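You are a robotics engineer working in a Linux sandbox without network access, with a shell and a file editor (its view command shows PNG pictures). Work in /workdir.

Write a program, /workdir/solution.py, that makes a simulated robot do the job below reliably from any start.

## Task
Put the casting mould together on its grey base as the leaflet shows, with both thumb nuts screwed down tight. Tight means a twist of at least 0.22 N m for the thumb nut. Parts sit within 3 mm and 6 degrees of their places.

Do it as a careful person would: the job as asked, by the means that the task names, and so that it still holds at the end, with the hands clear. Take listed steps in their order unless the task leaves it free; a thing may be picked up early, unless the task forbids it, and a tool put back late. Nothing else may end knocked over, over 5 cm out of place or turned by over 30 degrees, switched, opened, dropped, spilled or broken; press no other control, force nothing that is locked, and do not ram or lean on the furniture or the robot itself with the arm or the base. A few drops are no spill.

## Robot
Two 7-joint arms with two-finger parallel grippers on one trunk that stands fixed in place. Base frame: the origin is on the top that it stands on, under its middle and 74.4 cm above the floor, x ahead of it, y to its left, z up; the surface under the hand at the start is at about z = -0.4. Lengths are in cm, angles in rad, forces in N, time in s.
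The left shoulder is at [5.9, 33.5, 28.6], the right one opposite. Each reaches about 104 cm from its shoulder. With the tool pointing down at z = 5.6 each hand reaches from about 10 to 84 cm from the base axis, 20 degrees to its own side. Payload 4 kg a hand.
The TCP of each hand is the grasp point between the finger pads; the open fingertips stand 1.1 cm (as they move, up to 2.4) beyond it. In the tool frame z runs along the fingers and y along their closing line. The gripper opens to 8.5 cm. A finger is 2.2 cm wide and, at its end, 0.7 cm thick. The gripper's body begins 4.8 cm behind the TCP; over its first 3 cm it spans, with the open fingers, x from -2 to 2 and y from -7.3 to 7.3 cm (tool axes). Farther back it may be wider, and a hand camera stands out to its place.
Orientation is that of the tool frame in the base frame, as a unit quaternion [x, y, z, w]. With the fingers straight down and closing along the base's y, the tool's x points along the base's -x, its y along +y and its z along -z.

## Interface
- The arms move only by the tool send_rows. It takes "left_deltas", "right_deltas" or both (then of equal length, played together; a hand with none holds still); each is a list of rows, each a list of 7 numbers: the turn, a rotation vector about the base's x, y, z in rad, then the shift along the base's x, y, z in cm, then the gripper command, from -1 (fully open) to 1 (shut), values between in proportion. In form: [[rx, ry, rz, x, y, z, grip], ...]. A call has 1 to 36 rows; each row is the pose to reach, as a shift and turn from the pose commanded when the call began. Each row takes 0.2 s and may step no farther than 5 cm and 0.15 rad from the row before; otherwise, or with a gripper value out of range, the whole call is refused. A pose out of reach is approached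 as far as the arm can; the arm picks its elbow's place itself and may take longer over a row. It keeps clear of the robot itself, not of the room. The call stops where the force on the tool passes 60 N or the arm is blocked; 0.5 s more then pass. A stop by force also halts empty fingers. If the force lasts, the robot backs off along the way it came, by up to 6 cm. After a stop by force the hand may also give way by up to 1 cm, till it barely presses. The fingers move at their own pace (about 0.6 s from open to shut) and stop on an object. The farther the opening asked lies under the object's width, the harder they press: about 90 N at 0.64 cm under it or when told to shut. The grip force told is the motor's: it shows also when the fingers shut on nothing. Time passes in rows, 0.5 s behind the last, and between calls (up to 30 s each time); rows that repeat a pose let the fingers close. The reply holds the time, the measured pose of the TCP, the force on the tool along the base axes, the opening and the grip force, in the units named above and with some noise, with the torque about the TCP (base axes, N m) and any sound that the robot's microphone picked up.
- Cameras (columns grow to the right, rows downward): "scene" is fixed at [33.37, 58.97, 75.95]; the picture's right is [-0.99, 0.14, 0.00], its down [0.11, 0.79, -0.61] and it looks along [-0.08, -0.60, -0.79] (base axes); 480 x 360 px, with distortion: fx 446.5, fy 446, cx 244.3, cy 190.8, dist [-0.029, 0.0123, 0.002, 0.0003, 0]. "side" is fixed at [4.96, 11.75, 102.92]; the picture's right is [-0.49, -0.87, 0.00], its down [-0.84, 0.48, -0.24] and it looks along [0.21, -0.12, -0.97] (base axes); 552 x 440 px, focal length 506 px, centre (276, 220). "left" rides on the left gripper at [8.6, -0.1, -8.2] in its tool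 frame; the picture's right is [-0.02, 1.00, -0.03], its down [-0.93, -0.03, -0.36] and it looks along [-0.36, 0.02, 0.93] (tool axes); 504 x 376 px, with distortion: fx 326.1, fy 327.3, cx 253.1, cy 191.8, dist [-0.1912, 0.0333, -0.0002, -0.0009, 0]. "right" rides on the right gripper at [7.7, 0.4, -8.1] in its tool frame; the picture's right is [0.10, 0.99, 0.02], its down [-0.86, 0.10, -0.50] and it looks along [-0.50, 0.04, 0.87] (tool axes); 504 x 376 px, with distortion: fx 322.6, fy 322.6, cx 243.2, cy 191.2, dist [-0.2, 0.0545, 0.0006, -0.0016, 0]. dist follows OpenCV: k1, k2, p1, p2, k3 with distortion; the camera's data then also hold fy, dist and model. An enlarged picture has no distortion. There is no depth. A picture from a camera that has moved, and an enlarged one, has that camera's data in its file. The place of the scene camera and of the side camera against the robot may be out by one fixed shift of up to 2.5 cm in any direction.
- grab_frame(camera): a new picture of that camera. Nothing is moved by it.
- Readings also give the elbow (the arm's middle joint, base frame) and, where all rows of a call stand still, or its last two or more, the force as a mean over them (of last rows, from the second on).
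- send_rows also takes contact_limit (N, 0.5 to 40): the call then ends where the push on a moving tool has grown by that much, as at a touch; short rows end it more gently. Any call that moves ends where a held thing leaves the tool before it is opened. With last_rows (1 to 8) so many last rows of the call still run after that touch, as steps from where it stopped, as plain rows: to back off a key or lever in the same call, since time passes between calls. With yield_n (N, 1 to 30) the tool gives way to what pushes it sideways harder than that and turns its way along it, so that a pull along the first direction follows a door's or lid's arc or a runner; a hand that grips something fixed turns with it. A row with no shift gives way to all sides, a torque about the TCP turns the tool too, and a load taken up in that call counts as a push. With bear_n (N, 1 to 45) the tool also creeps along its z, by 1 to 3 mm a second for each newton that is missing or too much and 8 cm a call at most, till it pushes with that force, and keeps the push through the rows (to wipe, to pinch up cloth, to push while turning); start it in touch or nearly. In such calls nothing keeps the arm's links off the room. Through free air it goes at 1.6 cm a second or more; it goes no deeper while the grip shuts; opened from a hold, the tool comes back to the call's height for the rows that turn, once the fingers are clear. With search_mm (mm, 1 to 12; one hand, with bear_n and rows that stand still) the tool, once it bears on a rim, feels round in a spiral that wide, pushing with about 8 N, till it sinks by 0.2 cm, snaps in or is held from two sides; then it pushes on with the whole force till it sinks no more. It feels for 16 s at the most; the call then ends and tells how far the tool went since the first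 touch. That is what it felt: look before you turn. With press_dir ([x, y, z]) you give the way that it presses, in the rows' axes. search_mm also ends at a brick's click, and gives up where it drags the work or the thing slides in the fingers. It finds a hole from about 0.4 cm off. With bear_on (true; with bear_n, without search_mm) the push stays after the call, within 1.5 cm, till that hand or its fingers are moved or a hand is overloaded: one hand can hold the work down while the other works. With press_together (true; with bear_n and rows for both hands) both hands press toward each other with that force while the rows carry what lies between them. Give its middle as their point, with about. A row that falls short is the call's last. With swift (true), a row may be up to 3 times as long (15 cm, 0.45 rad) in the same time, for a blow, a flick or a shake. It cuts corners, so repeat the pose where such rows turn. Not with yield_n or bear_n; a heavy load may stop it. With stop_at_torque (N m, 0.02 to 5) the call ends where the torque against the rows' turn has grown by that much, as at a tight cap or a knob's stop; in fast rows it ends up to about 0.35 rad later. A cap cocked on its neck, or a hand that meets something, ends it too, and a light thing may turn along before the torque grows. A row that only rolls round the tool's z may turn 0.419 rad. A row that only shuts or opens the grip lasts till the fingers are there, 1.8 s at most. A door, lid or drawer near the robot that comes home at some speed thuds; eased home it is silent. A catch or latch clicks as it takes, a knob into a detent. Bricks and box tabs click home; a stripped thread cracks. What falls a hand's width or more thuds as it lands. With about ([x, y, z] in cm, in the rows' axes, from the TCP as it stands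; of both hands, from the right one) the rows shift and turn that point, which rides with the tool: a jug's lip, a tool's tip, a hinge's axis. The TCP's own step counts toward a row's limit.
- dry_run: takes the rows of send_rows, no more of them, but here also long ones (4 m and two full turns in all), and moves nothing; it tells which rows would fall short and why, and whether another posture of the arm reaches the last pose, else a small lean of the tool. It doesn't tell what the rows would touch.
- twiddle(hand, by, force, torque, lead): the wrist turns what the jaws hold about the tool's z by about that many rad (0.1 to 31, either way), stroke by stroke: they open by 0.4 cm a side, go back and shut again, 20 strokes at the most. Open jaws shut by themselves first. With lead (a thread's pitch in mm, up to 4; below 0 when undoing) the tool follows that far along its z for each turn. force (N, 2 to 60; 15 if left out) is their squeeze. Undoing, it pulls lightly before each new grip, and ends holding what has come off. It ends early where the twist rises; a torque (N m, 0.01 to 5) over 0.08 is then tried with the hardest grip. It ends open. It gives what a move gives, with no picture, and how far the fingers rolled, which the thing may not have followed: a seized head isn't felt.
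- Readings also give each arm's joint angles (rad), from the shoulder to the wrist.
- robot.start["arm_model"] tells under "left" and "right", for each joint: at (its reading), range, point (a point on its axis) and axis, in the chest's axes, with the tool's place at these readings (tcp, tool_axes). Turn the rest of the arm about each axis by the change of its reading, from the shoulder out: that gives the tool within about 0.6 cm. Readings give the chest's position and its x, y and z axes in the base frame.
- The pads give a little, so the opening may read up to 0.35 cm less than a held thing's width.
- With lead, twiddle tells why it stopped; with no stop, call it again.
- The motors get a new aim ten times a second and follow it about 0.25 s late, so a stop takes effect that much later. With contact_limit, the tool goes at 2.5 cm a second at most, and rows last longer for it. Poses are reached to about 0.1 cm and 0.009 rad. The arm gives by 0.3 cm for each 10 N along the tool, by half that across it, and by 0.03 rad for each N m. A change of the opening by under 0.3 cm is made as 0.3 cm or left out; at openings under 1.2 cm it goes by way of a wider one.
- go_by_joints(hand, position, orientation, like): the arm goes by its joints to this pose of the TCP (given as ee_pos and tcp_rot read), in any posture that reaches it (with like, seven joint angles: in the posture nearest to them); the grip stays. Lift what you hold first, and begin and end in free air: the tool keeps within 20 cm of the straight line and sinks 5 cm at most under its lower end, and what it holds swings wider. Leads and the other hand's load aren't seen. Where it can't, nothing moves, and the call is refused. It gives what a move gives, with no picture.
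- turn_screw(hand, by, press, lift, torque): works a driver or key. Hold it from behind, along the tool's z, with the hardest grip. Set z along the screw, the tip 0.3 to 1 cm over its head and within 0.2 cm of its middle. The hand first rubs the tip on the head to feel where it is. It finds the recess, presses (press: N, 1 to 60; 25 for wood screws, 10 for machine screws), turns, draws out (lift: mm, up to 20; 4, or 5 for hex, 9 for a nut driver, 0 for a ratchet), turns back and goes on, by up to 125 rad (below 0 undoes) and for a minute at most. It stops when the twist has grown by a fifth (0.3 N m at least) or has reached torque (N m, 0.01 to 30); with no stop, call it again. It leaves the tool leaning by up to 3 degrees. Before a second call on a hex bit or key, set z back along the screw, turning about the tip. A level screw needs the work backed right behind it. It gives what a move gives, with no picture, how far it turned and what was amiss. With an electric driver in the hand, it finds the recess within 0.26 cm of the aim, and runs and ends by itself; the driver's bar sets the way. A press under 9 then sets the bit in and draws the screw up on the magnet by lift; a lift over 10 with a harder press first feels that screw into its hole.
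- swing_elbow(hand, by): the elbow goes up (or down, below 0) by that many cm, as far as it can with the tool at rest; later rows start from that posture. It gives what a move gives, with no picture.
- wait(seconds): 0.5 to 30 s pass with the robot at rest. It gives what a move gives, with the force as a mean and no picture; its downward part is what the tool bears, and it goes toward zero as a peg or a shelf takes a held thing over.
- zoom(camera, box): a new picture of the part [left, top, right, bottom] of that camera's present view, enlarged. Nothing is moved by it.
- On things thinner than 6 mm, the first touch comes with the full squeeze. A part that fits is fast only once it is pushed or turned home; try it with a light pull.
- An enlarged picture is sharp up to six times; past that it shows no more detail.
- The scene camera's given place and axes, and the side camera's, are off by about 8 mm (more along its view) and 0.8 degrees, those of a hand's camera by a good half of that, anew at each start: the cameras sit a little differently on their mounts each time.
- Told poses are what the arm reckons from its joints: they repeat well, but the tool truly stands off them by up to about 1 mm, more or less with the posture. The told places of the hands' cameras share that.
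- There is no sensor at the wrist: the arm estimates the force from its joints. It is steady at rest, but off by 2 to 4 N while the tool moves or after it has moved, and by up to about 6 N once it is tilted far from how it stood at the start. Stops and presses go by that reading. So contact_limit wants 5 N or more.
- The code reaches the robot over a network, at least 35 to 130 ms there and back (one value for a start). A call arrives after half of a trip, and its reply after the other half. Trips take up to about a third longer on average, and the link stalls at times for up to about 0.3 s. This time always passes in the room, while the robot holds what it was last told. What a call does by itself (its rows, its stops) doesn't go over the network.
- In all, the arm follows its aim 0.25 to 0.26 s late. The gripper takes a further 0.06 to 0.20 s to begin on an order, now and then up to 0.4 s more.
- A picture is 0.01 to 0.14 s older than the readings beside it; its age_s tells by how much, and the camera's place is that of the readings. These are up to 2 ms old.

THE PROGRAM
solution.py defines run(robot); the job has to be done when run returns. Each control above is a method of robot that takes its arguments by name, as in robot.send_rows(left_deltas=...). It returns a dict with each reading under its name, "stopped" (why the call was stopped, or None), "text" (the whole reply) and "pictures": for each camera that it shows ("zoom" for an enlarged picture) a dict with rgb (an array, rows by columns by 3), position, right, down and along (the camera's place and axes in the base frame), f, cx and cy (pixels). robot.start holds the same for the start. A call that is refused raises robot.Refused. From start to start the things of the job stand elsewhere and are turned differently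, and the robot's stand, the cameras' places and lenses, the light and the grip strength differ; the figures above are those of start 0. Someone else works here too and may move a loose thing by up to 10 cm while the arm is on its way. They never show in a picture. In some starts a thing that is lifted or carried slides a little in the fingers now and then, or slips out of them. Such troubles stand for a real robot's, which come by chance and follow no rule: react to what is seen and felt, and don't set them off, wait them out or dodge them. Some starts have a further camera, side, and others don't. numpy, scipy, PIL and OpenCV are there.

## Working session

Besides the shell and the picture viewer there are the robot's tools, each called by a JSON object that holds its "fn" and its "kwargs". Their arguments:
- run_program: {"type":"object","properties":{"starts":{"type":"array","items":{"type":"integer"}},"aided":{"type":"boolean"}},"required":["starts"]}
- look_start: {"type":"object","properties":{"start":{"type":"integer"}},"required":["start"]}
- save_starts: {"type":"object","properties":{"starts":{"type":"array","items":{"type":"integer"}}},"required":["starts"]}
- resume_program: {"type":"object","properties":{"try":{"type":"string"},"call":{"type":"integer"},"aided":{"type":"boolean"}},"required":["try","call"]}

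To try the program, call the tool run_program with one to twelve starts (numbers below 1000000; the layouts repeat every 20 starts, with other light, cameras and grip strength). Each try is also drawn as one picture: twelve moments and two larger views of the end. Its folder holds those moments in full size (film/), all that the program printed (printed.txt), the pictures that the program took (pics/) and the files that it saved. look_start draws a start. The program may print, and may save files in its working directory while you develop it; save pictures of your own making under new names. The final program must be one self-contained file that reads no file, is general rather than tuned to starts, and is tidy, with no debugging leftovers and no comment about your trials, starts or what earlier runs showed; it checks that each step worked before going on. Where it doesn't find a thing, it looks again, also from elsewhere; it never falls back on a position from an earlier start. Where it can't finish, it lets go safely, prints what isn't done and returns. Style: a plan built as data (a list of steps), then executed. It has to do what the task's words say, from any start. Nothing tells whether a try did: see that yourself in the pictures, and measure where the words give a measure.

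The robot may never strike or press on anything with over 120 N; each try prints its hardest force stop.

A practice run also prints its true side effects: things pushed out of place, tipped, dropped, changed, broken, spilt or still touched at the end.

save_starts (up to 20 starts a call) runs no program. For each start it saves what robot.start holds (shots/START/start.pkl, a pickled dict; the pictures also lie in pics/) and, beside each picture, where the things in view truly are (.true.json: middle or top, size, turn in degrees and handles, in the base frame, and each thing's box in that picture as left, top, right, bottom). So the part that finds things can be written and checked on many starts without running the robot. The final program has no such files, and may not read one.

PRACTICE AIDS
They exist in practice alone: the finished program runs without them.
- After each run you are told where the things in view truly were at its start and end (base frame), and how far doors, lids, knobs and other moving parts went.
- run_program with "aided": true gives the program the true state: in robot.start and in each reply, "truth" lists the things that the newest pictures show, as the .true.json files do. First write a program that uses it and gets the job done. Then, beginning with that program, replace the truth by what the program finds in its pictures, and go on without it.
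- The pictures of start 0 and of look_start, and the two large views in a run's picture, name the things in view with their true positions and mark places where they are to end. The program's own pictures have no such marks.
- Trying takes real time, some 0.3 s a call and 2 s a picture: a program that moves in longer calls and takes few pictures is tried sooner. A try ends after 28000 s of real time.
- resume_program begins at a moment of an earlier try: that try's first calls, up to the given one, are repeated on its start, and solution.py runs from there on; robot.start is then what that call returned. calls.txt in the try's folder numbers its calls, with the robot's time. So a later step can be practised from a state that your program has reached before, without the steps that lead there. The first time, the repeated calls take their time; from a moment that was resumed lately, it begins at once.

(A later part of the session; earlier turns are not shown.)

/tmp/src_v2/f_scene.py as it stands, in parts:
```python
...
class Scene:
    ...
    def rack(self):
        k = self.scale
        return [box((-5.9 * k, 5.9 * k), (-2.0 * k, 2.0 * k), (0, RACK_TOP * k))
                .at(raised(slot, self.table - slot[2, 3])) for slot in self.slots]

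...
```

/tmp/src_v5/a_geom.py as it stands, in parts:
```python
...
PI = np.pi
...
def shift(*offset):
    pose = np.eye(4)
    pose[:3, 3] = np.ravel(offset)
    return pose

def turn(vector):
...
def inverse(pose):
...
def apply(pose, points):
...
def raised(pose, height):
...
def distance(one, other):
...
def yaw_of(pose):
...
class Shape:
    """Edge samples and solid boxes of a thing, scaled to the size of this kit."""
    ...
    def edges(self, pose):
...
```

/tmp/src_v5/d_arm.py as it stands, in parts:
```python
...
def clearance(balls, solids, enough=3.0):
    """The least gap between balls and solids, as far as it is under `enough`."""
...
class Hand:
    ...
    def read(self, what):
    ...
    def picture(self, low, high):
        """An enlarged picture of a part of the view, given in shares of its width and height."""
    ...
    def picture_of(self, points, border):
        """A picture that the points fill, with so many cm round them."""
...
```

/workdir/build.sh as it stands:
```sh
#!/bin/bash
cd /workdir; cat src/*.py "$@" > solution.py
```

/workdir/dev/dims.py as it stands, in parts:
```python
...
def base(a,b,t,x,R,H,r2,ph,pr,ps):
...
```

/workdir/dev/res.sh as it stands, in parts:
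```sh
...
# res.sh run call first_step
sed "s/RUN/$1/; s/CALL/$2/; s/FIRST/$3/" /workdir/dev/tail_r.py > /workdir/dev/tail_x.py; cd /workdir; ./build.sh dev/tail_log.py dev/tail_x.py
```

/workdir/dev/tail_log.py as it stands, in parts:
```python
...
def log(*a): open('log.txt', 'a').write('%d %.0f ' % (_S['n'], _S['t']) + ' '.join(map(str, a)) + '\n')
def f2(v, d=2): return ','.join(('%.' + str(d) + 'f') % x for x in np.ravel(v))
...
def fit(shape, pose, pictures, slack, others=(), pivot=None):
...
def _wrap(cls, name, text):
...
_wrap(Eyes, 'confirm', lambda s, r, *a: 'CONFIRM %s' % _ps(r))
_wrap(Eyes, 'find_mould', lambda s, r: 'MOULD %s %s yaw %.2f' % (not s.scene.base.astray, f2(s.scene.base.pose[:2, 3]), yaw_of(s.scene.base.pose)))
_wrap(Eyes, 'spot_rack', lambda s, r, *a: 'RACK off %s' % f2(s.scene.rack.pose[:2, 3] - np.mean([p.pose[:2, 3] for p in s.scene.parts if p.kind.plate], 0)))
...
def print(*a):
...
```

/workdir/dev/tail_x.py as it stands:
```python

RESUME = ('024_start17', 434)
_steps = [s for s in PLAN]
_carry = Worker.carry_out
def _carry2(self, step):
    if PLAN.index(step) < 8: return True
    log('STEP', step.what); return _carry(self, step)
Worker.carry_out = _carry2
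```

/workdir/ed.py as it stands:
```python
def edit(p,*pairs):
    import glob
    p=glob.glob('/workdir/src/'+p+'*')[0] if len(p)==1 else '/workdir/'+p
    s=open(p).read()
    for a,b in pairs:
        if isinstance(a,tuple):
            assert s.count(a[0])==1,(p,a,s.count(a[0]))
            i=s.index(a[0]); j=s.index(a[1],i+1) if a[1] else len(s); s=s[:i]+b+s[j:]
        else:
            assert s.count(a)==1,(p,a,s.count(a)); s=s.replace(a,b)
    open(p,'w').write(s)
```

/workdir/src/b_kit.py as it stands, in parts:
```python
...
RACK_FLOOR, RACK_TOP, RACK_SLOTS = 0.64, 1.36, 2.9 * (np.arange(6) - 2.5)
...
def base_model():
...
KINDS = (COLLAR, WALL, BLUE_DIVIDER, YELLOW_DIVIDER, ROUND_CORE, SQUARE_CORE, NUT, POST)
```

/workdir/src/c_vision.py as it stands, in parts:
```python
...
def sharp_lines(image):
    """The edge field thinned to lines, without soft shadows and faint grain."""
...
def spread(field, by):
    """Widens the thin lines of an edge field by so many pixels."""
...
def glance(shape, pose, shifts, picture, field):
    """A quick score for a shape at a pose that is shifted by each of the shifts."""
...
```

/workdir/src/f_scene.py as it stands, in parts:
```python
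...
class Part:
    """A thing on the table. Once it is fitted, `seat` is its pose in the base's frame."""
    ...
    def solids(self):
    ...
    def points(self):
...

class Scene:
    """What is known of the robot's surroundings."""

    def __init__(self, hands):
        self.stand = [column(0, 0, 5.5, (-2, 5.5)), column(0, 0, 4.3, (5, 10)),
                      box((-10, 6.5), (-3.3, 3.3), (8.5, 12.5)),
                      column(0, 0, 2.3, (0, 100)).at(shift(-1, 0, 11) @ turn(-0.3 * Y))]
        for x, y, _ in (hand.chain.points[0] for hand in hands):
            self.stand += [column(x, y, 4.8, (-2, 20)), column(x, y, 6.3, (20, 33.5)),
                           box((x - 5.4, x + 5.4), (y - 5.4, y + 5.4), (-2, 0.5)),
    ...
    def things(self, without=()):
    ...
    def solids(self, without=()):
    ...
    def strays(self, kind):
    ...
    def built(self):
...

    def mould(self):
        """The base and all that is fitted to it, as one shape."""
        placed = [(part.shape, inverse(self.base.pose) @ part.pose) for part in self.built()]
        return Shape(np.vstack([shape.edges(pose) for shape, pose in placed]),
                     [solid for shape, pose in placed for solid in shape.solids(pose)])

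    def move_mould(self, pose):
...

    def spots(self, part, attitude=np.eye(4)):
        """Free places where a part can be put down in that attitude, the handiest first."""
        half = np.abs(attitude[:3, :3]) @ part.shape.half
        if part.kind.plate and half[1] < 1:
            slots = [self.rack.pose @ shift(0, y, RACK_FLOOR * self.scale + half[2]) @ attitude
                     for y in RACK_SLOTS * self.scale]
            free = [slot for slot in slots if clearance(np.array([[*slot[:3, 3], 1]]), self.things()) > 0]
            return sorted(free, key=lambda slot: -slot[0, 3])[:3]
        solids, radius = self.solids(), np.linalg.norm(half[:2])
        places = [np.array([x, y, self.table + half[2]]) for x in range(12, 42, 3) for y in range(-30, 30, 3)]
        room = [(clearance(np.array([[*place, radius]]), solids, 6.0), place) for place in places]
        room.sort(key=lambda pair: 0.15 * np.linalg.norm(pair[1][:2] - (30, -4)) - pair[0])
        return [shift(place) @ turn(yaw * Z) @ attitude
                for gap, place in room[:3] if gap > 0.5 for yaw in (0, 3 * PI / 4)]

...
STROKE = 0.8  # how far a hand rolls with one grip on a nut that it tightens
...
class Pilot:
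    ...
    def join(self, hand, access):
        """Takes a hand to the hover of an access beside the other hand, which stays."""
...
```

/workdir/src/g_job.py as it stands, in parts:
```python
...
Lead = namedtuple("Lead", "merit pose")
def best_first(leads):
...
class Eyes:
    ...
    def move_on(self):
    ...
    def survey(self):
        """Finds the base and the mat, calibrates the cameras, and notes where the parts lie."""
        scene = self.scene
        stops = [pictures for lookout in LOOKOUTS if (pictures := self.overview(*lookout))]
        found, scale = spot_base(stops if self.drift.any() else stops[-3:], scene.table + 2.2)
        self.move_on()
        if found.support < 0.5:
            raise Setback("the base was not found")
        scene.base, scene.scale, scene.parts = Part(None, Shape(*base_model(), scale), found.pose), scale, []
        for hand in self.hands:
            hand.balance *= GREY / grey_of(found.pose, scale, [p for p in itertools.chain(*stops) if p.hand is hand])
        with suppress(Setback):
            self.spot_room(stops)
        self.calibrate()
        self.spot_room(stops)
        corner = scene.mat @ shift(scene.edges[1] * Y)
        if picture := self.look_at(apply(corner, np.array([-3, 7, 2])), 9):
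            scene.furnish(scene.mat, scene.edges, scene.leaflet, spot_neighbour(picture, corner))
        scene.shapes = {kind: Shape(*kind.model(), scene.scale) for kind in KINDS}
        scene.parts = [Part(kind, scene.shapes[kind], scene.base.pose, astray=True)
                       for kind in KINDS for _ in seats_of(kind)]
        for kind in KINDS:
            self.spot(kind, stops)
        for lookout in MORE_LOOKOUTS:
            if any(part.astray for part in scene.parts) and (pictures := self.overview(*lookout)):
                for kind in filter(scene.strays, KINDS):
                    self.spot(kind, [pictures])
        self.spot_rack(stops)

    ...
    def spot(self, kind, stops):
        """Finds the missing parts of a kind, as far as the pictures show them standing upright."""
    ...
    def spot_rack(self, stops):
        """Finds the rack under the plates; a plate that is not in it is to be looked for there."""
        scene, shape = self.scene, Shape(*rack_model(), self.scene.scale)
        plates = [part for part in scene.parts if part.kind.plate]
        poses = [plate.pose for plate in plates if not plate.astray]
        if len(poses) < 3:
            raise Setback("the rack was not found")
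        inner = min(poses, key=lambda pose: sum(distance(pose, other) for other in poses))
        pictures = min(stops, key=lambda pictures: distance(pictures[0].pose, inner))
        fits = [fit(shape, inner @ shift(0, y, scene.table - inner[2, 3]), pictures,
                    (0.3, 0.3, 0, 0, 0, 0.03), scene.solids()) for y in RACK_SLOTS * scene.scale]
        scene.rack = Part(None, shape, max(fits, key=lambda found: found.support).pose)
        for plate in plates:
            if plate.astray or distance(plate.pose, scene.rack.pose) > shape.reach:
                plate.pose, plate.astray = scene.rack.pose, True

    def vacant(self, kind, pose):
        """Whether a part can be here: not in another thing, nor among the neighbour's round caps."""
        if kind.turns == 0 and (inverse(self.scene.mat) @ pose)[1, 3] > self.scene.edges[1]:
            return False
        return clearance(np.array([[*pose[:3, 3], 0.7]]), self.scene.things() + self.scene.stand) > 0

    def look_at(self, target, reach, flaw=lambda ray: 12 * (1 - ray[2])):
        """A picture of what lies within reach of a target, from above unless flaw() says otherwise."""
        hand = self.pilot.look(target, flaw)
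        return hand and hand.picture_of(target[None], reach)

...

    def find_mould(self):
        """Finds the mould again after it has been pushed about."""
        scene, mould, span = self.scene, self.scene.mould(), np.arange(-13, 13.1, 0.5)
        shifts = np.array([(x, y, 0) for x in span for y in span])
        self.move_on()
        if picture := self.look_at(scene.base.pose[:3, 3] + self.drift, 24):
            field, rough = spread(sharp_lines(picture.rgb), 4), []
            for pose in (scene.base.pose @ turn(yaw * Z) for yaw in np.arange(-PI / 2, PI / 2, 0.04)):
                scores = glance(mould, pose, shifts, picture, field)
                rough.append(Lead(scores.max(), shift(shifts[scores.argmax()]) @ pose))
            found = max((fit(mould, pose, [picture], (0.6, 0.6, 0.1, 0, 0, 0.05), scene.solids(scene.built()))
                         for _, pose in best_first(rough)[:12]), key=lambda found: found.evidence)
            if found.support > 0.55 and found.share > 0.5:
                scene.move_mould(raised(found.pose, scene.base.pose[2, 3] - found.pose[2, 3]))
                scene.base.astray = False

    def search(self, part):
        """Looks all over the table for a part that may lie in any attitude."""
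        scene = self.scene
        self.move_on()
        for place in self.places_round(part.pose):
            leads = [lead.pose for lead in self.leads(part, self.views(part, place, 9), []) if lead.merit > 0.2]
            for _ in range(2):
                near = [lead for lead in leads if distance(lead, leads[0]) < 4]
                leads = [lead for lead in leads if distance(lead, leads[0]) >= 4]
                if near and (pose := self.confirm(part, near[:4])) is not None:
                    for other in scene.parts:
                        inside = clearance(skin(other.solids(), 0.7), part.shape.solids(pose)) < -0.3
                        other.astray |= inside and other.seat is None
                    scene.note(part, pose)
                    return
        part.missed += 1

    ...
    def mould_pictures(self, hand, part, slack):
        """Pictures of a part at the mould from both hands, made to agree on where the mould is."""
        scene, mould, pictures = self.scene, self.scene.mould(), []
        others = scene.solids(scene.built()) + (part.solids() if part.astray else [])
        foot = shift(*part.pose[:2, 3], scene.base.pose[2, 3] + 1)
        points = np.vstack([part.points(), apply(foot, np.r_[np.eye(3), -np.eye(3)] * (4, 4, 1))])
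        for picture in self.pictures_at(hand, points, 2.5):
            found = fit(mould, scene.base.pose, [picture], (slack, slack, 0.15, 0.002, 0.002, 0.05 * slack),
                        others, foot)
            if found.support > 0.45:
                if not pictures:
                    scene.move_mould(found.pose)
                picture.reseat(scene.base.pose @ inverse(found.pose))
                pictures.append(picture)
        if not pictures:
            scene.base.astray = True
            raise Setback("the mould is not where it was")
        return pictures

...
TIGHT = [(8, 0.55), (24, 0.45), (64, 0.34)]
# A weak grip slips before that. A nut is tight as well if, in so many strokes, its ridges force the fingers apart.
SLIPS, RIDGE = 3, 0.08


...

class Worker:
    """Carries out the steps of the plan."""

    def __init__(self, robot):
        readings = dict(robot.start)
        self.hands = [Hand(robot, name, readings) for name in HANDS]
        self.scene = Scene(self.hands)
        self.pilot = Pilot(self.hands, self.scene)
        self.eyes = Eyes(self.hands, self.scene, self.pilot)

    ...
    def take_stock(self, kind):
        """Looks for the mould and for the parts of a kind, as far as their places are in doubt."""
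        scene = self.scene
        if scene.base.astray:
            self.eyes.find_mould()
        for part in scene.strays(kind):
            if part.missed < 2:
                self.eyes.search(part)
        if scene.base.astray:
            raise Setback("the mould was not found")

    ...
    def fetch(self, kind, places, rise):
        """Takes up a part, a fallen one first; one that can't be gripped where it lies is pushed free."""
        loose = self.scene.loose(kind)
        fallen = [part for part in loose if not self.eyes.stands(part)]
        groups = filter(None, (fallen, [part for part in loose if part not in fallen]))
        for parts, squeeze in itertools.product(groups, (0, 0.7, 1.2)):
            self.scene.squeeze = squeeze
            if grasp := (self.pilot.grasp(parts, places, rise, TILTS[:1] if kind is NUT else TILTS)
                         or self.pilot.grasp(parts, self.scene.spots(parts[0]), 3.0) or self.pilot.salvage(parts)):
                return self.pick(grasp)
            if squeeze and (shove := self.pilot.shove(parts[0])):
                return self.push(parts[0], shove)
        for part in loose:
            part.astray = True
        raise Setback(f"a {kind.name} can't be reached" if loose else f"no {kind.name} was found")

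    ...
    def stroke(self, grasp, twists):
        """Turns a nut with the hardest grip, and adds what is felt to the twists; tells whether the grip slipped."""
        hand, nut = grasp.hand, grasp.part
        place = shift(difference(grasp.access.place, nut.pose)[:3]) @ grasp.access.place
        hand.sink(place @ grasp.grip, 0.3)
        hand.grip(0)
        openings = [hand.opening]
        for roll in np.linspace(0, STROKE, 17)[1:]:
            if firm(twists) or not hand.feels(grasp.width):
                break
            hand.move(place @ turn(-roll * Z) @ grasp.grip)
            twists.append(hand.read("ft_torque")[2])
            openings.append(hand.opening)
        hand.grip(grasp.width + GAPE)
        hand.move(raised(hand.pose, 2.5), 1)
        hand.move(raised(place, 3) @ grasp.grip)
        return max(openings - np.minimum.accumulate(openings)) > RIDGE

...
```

View /workdir/v/a.png

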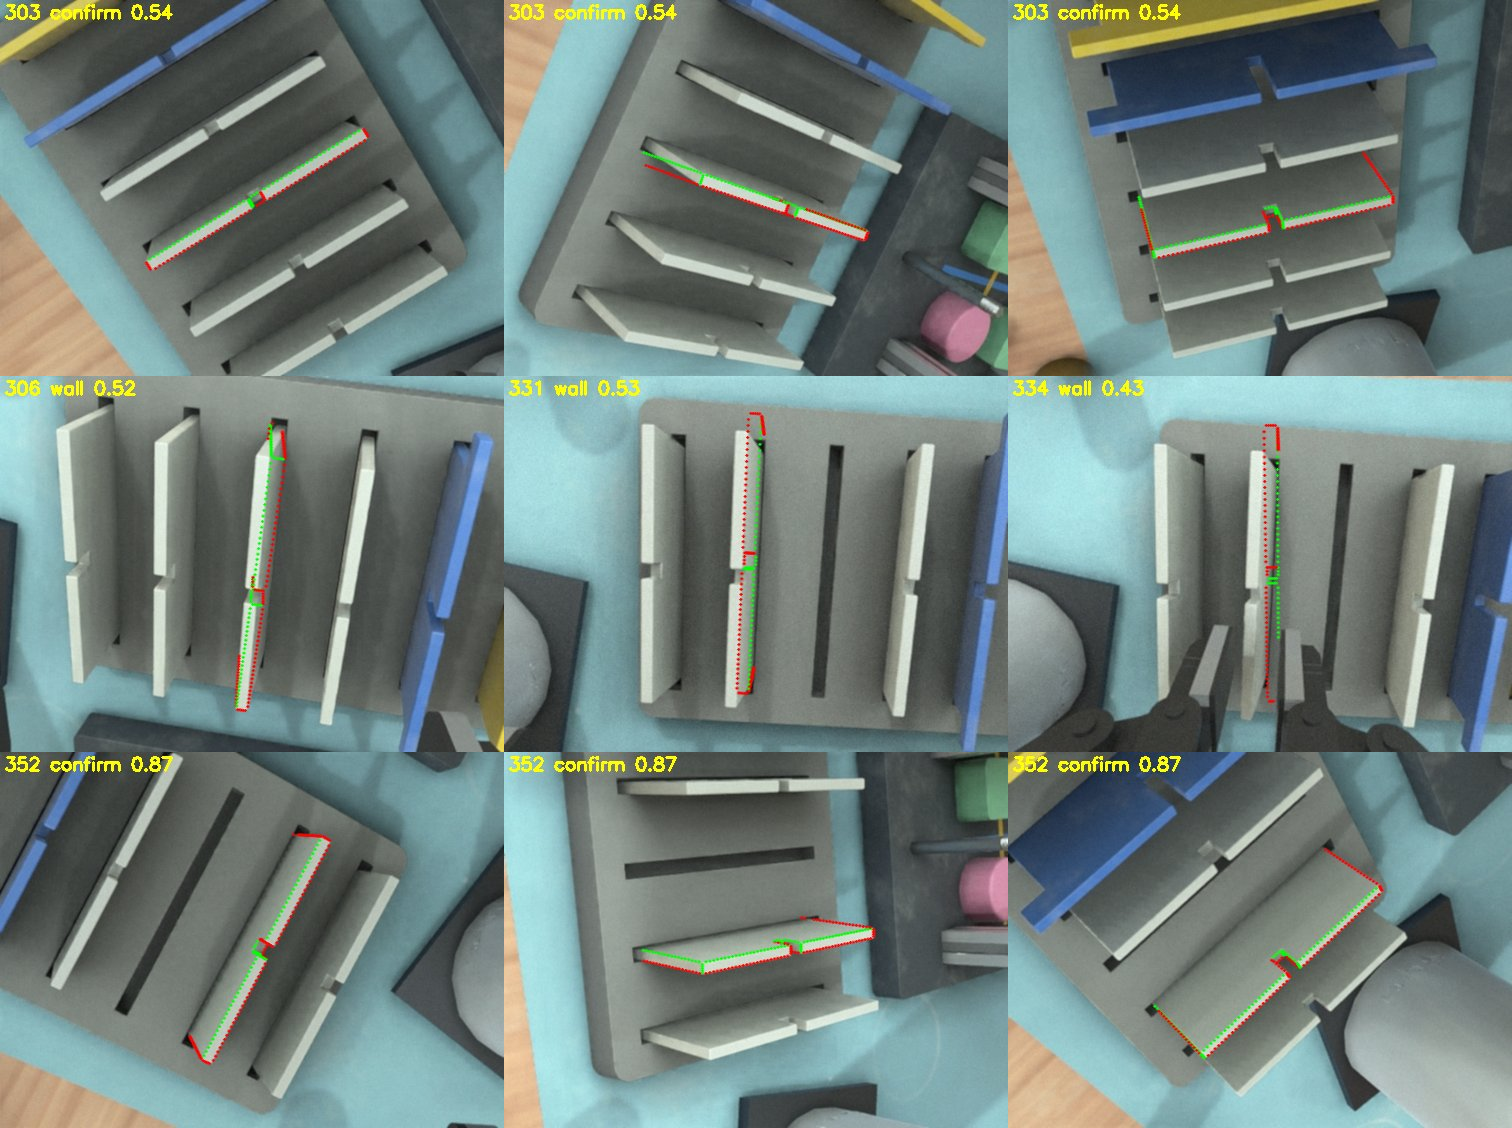

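```bash
cd /workdir; cat > dev/ripple.py <<'E'
import sys,re,glob,numpy as np
for run in sys.argv[1:]:
    L=open(run+'/log.txt',errors='ignore').read().split('\n'); out=[]; g=0
    for i,l in enumerate(L):
        if 'TEAM' in l: out.append('|')
        if 'STROKE' in l:
            w=[(float(m.group(1)),float(m.group(2))) for x in L[i-21:i-3] if (m:=re.search(r'1x .* w (\S+) g (\S+)',x)) and float(m.group(2))>15][-16:]
            t=np.array(l.split(': ')[1].split()[0].split(','),float)/10
            if len(w)<16 or len(t)<16: out.append('.'); continue
            g=np.median(np.array(w)[:,1]); w=np.array(w)[:,0]; a=np.arange(16)*.05*12; A=np.c_[np.ones(16),a,np.cos(a),np.sin(a)]
            ct,cw=(np.linalg.lstsq(A,v,rcond=None)[0] for v in (t,w))
            out.append('%d/%d/%d'%(100*t.mean(),100*np.hypot(*ct[2:]),1000*np.hypot(*cw[2:])))
    print(run[5:8],run[14:],'g%d'%g,' '.join(out[:14]+['...']*(len(out)>14)))
E
python3 dev/ripple.py runs/03[2-8]_start*; awk '$1>=650 && $1<=667' runs/038_start20/log.txt | grep -ao " w [0-9.]*" | tr -d 'w\n'
```

```text
032 12 g61 | 21/3/14 . | . | .
033 17 g0 | . | . | .
034 18 g40 | 17/16/36 -1/23/43 6/11/43 0/23/51 8/17/44 4/22/42 2/24/53 5/15/52 -1/24/40 7/13/46 | 9/16/40 18/18/47 ...
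035 18 g42 | . | 4/2/0 8/8/34 . | .
036 17 g0 
037 19 g0 
037 25 g97 | 33/7/0 . | 25/4/0 38/5/8 . | .
037 27 g0 
037 30 g44 | 49/10/29 . | 50/5/0 . | .
037 31 g42 | 36/7/26 36/25/23 31/20/39 . | 23/0/22 26/6/44 39/17/16 23/13/36 31/12/36 31/18/43 | 35/16/38 ...
037 32 g52 | 35/9/18 23/25/39 25/25/42 | 36/21/37 36/29/45 33/22/42 | 22/21/46 22/24/41 18/23/44
037 34 g0 
037 35 g0 | . | . | .
038 20 g68 | 16/9/28 34/21/25 23/22/37 23/29/37 24/31/36 36/20/40 30/24/38 31/27/40 28/25/44 28/27/41 24/34/42 22/30/45 25/38/38 ...
038 21 g0 
038 22 g39 | . | 37/7/9 . | .
038 28 g90 | . | 28/17/17 | .
038 29 g69 | 31/2/0 . | 42/3/0 . | .
038 33 g48 | 36/10/35 . | 42/2/0 . | 41/26/58 .
038 36 g36 | 39/9/35 40/17/54 . | 30/3/0 45/3/18 | 44/12/53 .
038 37 g95 | 16/4/0 . | . | .
038 38 g50 | . | 5/3/0 34/17/0 . | .
038 39 g58 | 33/15/17 31/21/33 43/27/30 . | 19/4/0 28/4/3 35/23/15 . | 36/26/31 37/21/31 43/25/31 ...
038 47 g0 | . | . | .
038 54 g67 | 46/28/20 . | 37/18/26 . | .
  2.71  2.71  2.76  2.76  2.76  2.76  2.76  2.76  2.71  2.71  2.68  2.71  2.71  2.76  2.76  2.76  2.76  4.04
```

```bash
cd /workdir; cp -r src /tmp/src_v6; grep -n "mould()\|move_mould\|find_mould" src/*.py dev/tail*.py; cat > /tmp/e4.py <<'E'
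from ed import edit
edit('f',
 (('    def mould(self):','    def spots('),'''    def slots(self):
        """The poses of the middles of the rack's slots, on their floors."""
        return [self.rack.pose @ shift(0, y, RACK_FLOOR * self.scale) for y in RACK_SLOTS * self.scale]

    def in_slot(self, shape, pose):
        """Whether a plate at that pose has its foot in a slot of the rack."""
        foot = apply(pose, -shape.half[2] * np.sign(pose[2, 2]) * Z)
        return any((np.abs(apply(inverse(slot), foot)) < (1.2, 0.5, 0.6)).all() for slot in self.slots())

    def racked(self):
        return [self.rack] + [part for part in self.parts
                              if part.kind.plate and not part.astray and self.in_slot(part.shape, part.pose)]

'''),
 ('''            slots = [self.rack.pose @ shift(0, y, RACK_FLOOR * self.scale + half[2]) @ attitude
                     for y in RACK_SLOTS * self.scale]
''','''            slots = [raised(slot, half[2]) @ attitude for slot in self.slots()]
'''),
 ('''class Scene:
''','''def joined(parts):
    """Several parts as one shape, in the frame of the first."""
    placed = [(part.shape, inverse(parts[0].pose) @ part.pose) for part in parts]
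    return Shape(np.vstack([shape.edges(pose) for shape, pose in placed]),
                 [solid for shape, pose in placed for solid in shape.solids(pose)])


def move_together(parts, pose):
    """Gives the first of the parts a new pose, and takes the others along."""
    motion = pose @ inverse(parts[0].pose)
    for part in parts:
        part.pose = motion @ part.pose


class Scene:
'''))
edit('g',
 ('''        """Finds the rack under the plates; a plate that is not in it is to be looked for there."""''',
  '''        """Finds the rack under the plates; a plate that is not in it is to be looked for."""'''),
 ('''            if plate.astray or distance(plate.pose, scene.rack.pose) > shape.reach:
''','''            if plate not in scene.racked():
'''),
 (('    def vacant(','    def look_at('),'''    def vacant(self, kind, pose):
        """Whether a part can stand here: not in another thing, nor among the neighbour's round caps."""
        scene = self.scene
        if kind.turns == 0 and (inverse(scene.mat) @ pose)[1, 3] > scene.edges[1]:
            return False
        if kind.plate and scene.rack and not scene.in_slot(scene.shapes[kind], pose):
            return False
        return clearance(np.array([[*pose[:3, 3], 0.7]]), scene.things() + scene.stand) > 0

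'''),
 (('    def find_mould(','    def search('),'''    def find_again(self, parts):
        """Finds the base or the rack, with the parts on it, after a push; gives the picture that shows it, or None."""
        scene, shape, last, span = self.scene, joined(parts), parts[0].pose, np.arange(-13, 13.1, 0.5)
        shifts = np.array([(x, y, 0) for x in span for y in span])
        self.move_on()
        if not (picture := self.look_at(last[:3, 3] + self.drift, 24)):
            return None
        field, rough = spread(sharp_lines(picture.rgb), 4), []
        for pose in (last @ turn(yaw * Z) for yaw in np.arange(-PI / 2, PI / 2, 0.04)):
            scores = glance(shape, pose, shifts, picture, field)
            rough.append(Lead(scores.max(), shift(shifts[scores.argmax()]) @ pose))
        found = max((fit(shape, pose, [picture], (0.6, 0.6, 0.1, 0, 0, 0.05), scene.solids(parts))
                     for pose in [last] + [lead.pose for lead in best_first(rough)[:12]]), key=lambda f: f.evidence)
        if found.support < 0.55 or found.share < 0.5:
            return None
        move_together(parts, raised(found.pose, last[2, 3] - found.pose[2, 3]))
        return picture

    def check_rack(self):
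        """Measures where the rack stands now, and looks for the missing plates in its slots."""
        if picture := self.find_again(self.scene.racked()):
            closer = picture.hand.picture_of(self.scene.rack.points(), 1.5)
            for kind in KINDS:
                if kind.plate and self.scene.strays(kind):
                    self.spot(kind, [[closer]])

'''),
 ('scene, mould, pictures = self.scene, self.scene.mould(), []','scene, mould, pictures = self.scene, joined(self.scene.built()), []'),
 ('scene.move_mould(found.pose)','move_together(scene.built(), found.pose)'),
 ('''        if scene.base.astray:
            self.eyes.find_mould()
''','''        if scene.base.astray:
            scene.base.astray = not self.eyes.find_again(scene.built())
        if kind.plate and any(part.missed < 2 for part in scene.strays(kind)):
            self.eyes.check_rack()
'''),
 ('if squeeze and (shove :=','if squeeze and parts[0] not in self.scene.racked() and (shove :='),
 ('scene.base, scene.scale, scene.parts = Part(None, Shape(*base_model(), scale), found.pose), scale, []','''scene.base = Part(None, Shape(*base_model(), scale), found.pose)
        scene.scale, scene.rack, scene.parts = scale, None, []'''),
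 ('''if, in so many strokes, its ridges force the fingers apart.
SLIPS, RIDGE = 3, 0.08
''','''if, in so many strokes, the fingers ride over its ridges.
SLIPS, RIDGES = 3, 12
ROLLS = np.linspace(0, STROKE, 17)[1:]
'''),
 ('''class Worker:
''','''def ripple(readings):
    """How much the readings of a whole stroke swing in time with the nut's ridges."""
    waves = np.c_[np.cos(RIDGES * ROLLS), np.sin(RIDGES * ROLLS), ROLLS, np.ones(len(ROLLS))]
    return np.linalg.norm(np.linalg.lstsq(waves, readings[-len(ROLLS):], rcond=None)[0][:2])


class Worker:
'''),
 ('''        openings = [hand.opening]
        for roll in np.linspace(0, STROKE, 17)[1:]:''','''        openings = []
        for roll in ROLLS:'''),
 ('return max(openings - np.minimum.accumulate(openings)) > RIDGE','return len(openings) == len(ROLLS) and ripple(openings) / 0.05 + ripple(twists) / 0.35 > 1'),
)
edit('dev/tail_log.py',("_wrap(Eyes, 'find_mould', lambda s, r: 'MOULD %s %s yaw %.2f' % (not s.scene.base.astray, f2(s.scene.base.pose[:2, 3]), yaw_of(s.scene.base.pose)))",
"_wrap(Eyes, 'find_again', lambda s, r, ps: 'AGAIN %s %s %s yaw %.2f' % (ps[0] is s.scene.base, bool(r), f2(ps[0].pose[:2, 3]), yaw_of(ps[0].pose)))"))
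E
PYTHONPATH=. python3 /tmp/e4.py; cat dev/res.sh dev/tail_r.py; ls runs/038_start21/snap_* | tr '\n' ' '
```

```text
src/f_scene.py:102:    def move_mould(self, pose):
src/g_job.py:173:    def find_mould(self):
src/g_job.py:175:        scene, mould, span = self.scene, self.scene.mould(), np.arange(-13, 13.1, 0.5)
src/g_job.py:186:                scene.move_mould(raised(found.pose, scene.base.pose[2, 3] - found.pose[2, 3]))
src/g_job.py:313:        scene, mould, pictures = self.scene, self.scene.mould(), []
src/g_job.py:322:                    scene.move_mould(found.pose)
src/g_job.py:441:            self.eyes.find_mould()
dev/tail_log.py:78:_wrap(Eyes, 'find_mould', lambda s, r: 'MOULD %s %s yaw %.2f' % (not s.scene.base.astray, f2(s.scene.base.pose[:2, 3]), yaw_of(s.scene.base.pose)))
#!/bin/sh
# res.sh run call first_step
sed "s/RUN/$1/; s/CALL/$2/; s/FIRST/$3/" /workdir/dev/tail_r.py > /workdir/dev/tail_x.py; cd /workdir; ./build.sh dev/tail_log.py dev/tail_x.py

RESUME = ('RUN', CALL)
_steps = [s for s in PLAN]
_carry = Worker.carry_out
def _carry2(self, step):
    if PLAN.index(step) < FIRST: return True
    log('STEP', step.what); return _carry(self, step)
Worker.carry_out = _carry2
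runs/038_start21/snap_115.pkl runs/038_start21/snap_122.pkl runs/038_start21/snap_144.pkl runs/038_start21/snap_159.pkl runs/038_start21/snap_170.pkl runs/038_start21/snap_185.pkl runs/038_start21/snap_197.pkl runs/038_start21/snap_211.pkl runs/038_start21/snap_221.pkl runs/038_start21/snap_236.pkl runs/038_start21/snap_247.pkl runs/038_start21/snap_261.pkl runs/038_start21/snap_271.pkl runs/038_start21/snap_288.pkl runs/038_start21/snap_313.pkl runs/038_start21/snap_327.pkl runs/038_start21/snap_335.pkl runs/038_start21/snap_361.pkl runs/038_start21/snap_377.pkl runs/038_start21/snap_385.pkl runs/038_start21/snap_408.pkl runs/038_start21/snap_443.pkl runs/038_start21/snap_464.pkl runs/038_start21/snap_480.pkl runs/038_start21/snap_484.pkl runs/038_start21/snap_518.pkl runs/038_start21/snap_535.pkl runs/038_start21/snap_539.pkl runs/038_start21/snap_60.pkl runs/038_start21/snap_632.pkl runs/038_start21/snap_69.pkl runs/038_start21/snap_743.pkl runs/038_start21/snap_87.pkl runs/038_start21/snap_98.pkl 
```

```bash
cd /workdir; cat > /tmp/e5.py <<'E'
from ed import edit
edit('g',('''                plate.pose, plate.astray = scene.rack.pose, True
''','''                plate.pose, plate.astray = scene.rack.pose, True
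        if any(plate.astray for plate in plates):
            self.check_rack()
'''))
E
PYTHONPATH=. python3 /tmp/e5.py; sed -i 's/if PLAN.index(step) < FIRST: return True/if not FIRST <= PLAN.index(step) <= LAST: return True/' dev/tail_r.py; sed -i 's|s/FIRST/$3/"|s/FIRST/$3/; s/LAST/${4:-99}/"|' dev/res.sh; dev/res.sh 038_start21 408 4 5; tail -8 solution.py; python3 -m pyflakes solution.py 2>/dev/null | head
```

```text
RESUME = ('038_start21', 408)
_steps = [s for s in PLAN]
_carry = Worker.carry_out
def _carry2(self, step):
    if not 4 <= PLAN.index(step) <= 5: return True
    log('STEP', step.what); return _carry(self, step)
Worker.carry_out = _carry2
```

{"fn": "resume_program", "kwargs": {"try": "038_start21", "call": 408, "aided": true}}

```text
start 21: the program ran to its end; ended at 1399 s after 137 calls; force stops 0; side effects: none; picture: runs/039_start21/film.png
truly, at the start (base frame, cm): mould base middle [26.6, 18.4, 3.8], turned -80.0 degrees; round core middle [38.1, 29.9, 0.4], turned 108.0 degrees; corner post middle [51.7, -14.4, 2.3], turned -165.0 degrees; square core middle [37.8, -7.9, 0.4], turned -88.0 degrees; corner post middle [47.2, -16.2, 2.3], turned 98.0 degrees; square core middle [1.9, 19.7, 0.4], turned -95.0 degrees; corner post middle [12.9, -24.1, 2.3], turned 38.0 degrees; round core middle [42.9, -0.4, 0.4], turned 67.0 degrees; corner post middle [32.6, -24.7, 2.3], turned -78.0 degrees; mould wall middle [16.6, 40.3, 2.5], turned 99.0 degrees; mould wall middle [20.2, 40.8, 2.5], turned 99.0 degrees; mould wall middle [23.7, 41.4, 2.5], turned 99.0 degrees; mould wall middle [27.2, 42.0, 2.5], turned 99.0 degrees; blue divider middle [30.7, 42.6, 2.5], turned 99.0 degrees; yellow divider middle [34.2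, 43.2, 2.5], turned 99.0 degrees; pouring collar middle [19.3, -10.2, -0.2], turned -77.0 degrees
truly, at the end (base frame, cm): mould base middle [26.6, 18.4, 3.8], turned -80.0 degrees; round core middle [23.1, 20.9, 2.5], turned 116.0 degrees; corner post middle [21.7, 11.4, 3.3], turned -80.0 degrees; square core middle [24.2, 15.0, 2.5], turned -80.0 degrees; corner post middle [33.6, 13.5, 3.3], turned 100.0 degrees; square core middle [29.1, 22.0, 2.5], turned -170.0 degrees; corner post middle [31.5, 25.4, 3.3], turned -170.0 degrees; round core middle [30.1, 16.0, 2.5], turned 102.0 degrees; corner post middle [19.6, 23.4, 3.3], turned 10.0 degrees; mould wall middle [25.6, 24.4, 3.9], turned 10.0 degrees; mould wall middle [27.8, 12.4, 3.9], turned 10.0 degrees; mould wall middle [32.5, 19.5, 3.9], turned -80.0 degrees; mould wall middle [20.7, 17.5, 3.9], turned 100.0 degrees; blue divider middle [26.7, 18.5, 3.9], turned 100.0 degrees; yellow divider middle [33.6, 45.4, 2.5], turned 87.0 degrees; pouring collar middle [19.3, -10.2, -0.2], turned -77.0 degrees
slide the walls into the posts: a mould wall is not where it was
hang the blue divider in the walls: a blue divider is not where it was
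The mould is put together, with both thumb nuts tight.
```

```bash
cd /workdir; grep -a "SETBACK\|CONFIRM\|LEADS\|AGAIN\|SPOT\|GRASP\|SALV\|SHOVE\|check_loose" runs/039_start21/log.txt | cut -c1-130 | head -60
```

```text
411 953 AGAIN False True 24.52,45.76 yaw 1.52 cpu 8.4
412 953 SPOT mould wall ['15.7,46.2,2.6'] k 1.2277 table -0.60 cpu 1.4
420 976 LEADS mould wall 19,42: 0.62 19,47,3 cpu 26.8
428 1021 LEADS mould wall 19,47: 0.50 19,47,3 cpu 27.5
428 1021 CONFIRM 18.74,46.53,2.59 up -0.01,0.15,0.99 cpu 31.0
428 1021 GRASP mould wall left cost 6.17 (4.59) tilt 15 w 0.5 from 18.7,46.5,2.6 cpu 0.8
430 1055 fit check_loose wall 0.74/0.86 d 3,-2,-0 0,-1,5
433 1058 fit check_loose wall 0.99/0.63 d -4,-1,-0 -0,0,-0
453 1101 GRASP mould wall left cost 4.76 (3.05) tilt 15 w 0.5 from 15.7,46.2,2.6 cpu 0.8
456 1108 fit check_loose wall 0.40/1.00 d 14,36,-0 -0,0,32
456 1108 SETBACK a mould wall is not where it was
459 1112 AGAIN False True 24.44,45.81 yaw 1.53 cpu 7.4
460 1112 SPOT mould wall [] k 1.2277 table -0.60 cpu 1.3
468 1137 LEADS mould wall 16,46: 0.47 15,46,3 cpu 27.0
475 1180 LEADS mould wall 15,46: 0.44 15,46,3 cpu 26.6
475 1180 CONFIRM 15.12,46.21,2.60 up -0.00,0.17,0.98 cpu 30.2
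475 1180 GRASP mould wall left cost 4.72 (2.47) tilt 30 w 0.5 from 15.1,46.2,2.6 cpu 0.8
478 1212 fit check_loose wall 0.65/0.85 d -7,5,0 -0,0,2
481 1215 fit check_loose wall 0.88/0.87 d -9,-3,1 0,-1,-5
499 1245 GRASP blue divider left cost 1.99 (0.63) tilt 0 w 0.5 from 30.0,45.6,2.6 cpu 0.3
502 1250 fit check_loose divider 0.41/0.73 d 46,-33,-0 -0,0,-2
502 1250 SETBACK a blue divider is not where it was
505 1255 AGAIN False True 24.44,45.75 yaw 1.53 cpu 8.5
506 1255 SPOT blue divider [] k 1.2277 table -0.60 cpu 0.8
512 1279 LEADS blue divider 30,46: 0.51 29,45,3 cpu 30.6
518 1321 LEADS blue divider 29,45: 0.78 29,46,3 cpu 30.4
518 1321 CONFIRM 29.48,45.62,2.53 up -0.00,-0.19,0.98 cpu 33.9
518 1321 GRASP blue divider right cost 2.52 (0.85) tilt 30 w 0.5 from 29.5,45.6,2.5 cpu 0.6
520 1355 fit check_loose divider 0.82/0.74 d 3,-3,1 -0,-0,-1
523 1359 fit check_loose divider 0.79/0.69 d -5,-5,1 0,0,1
```

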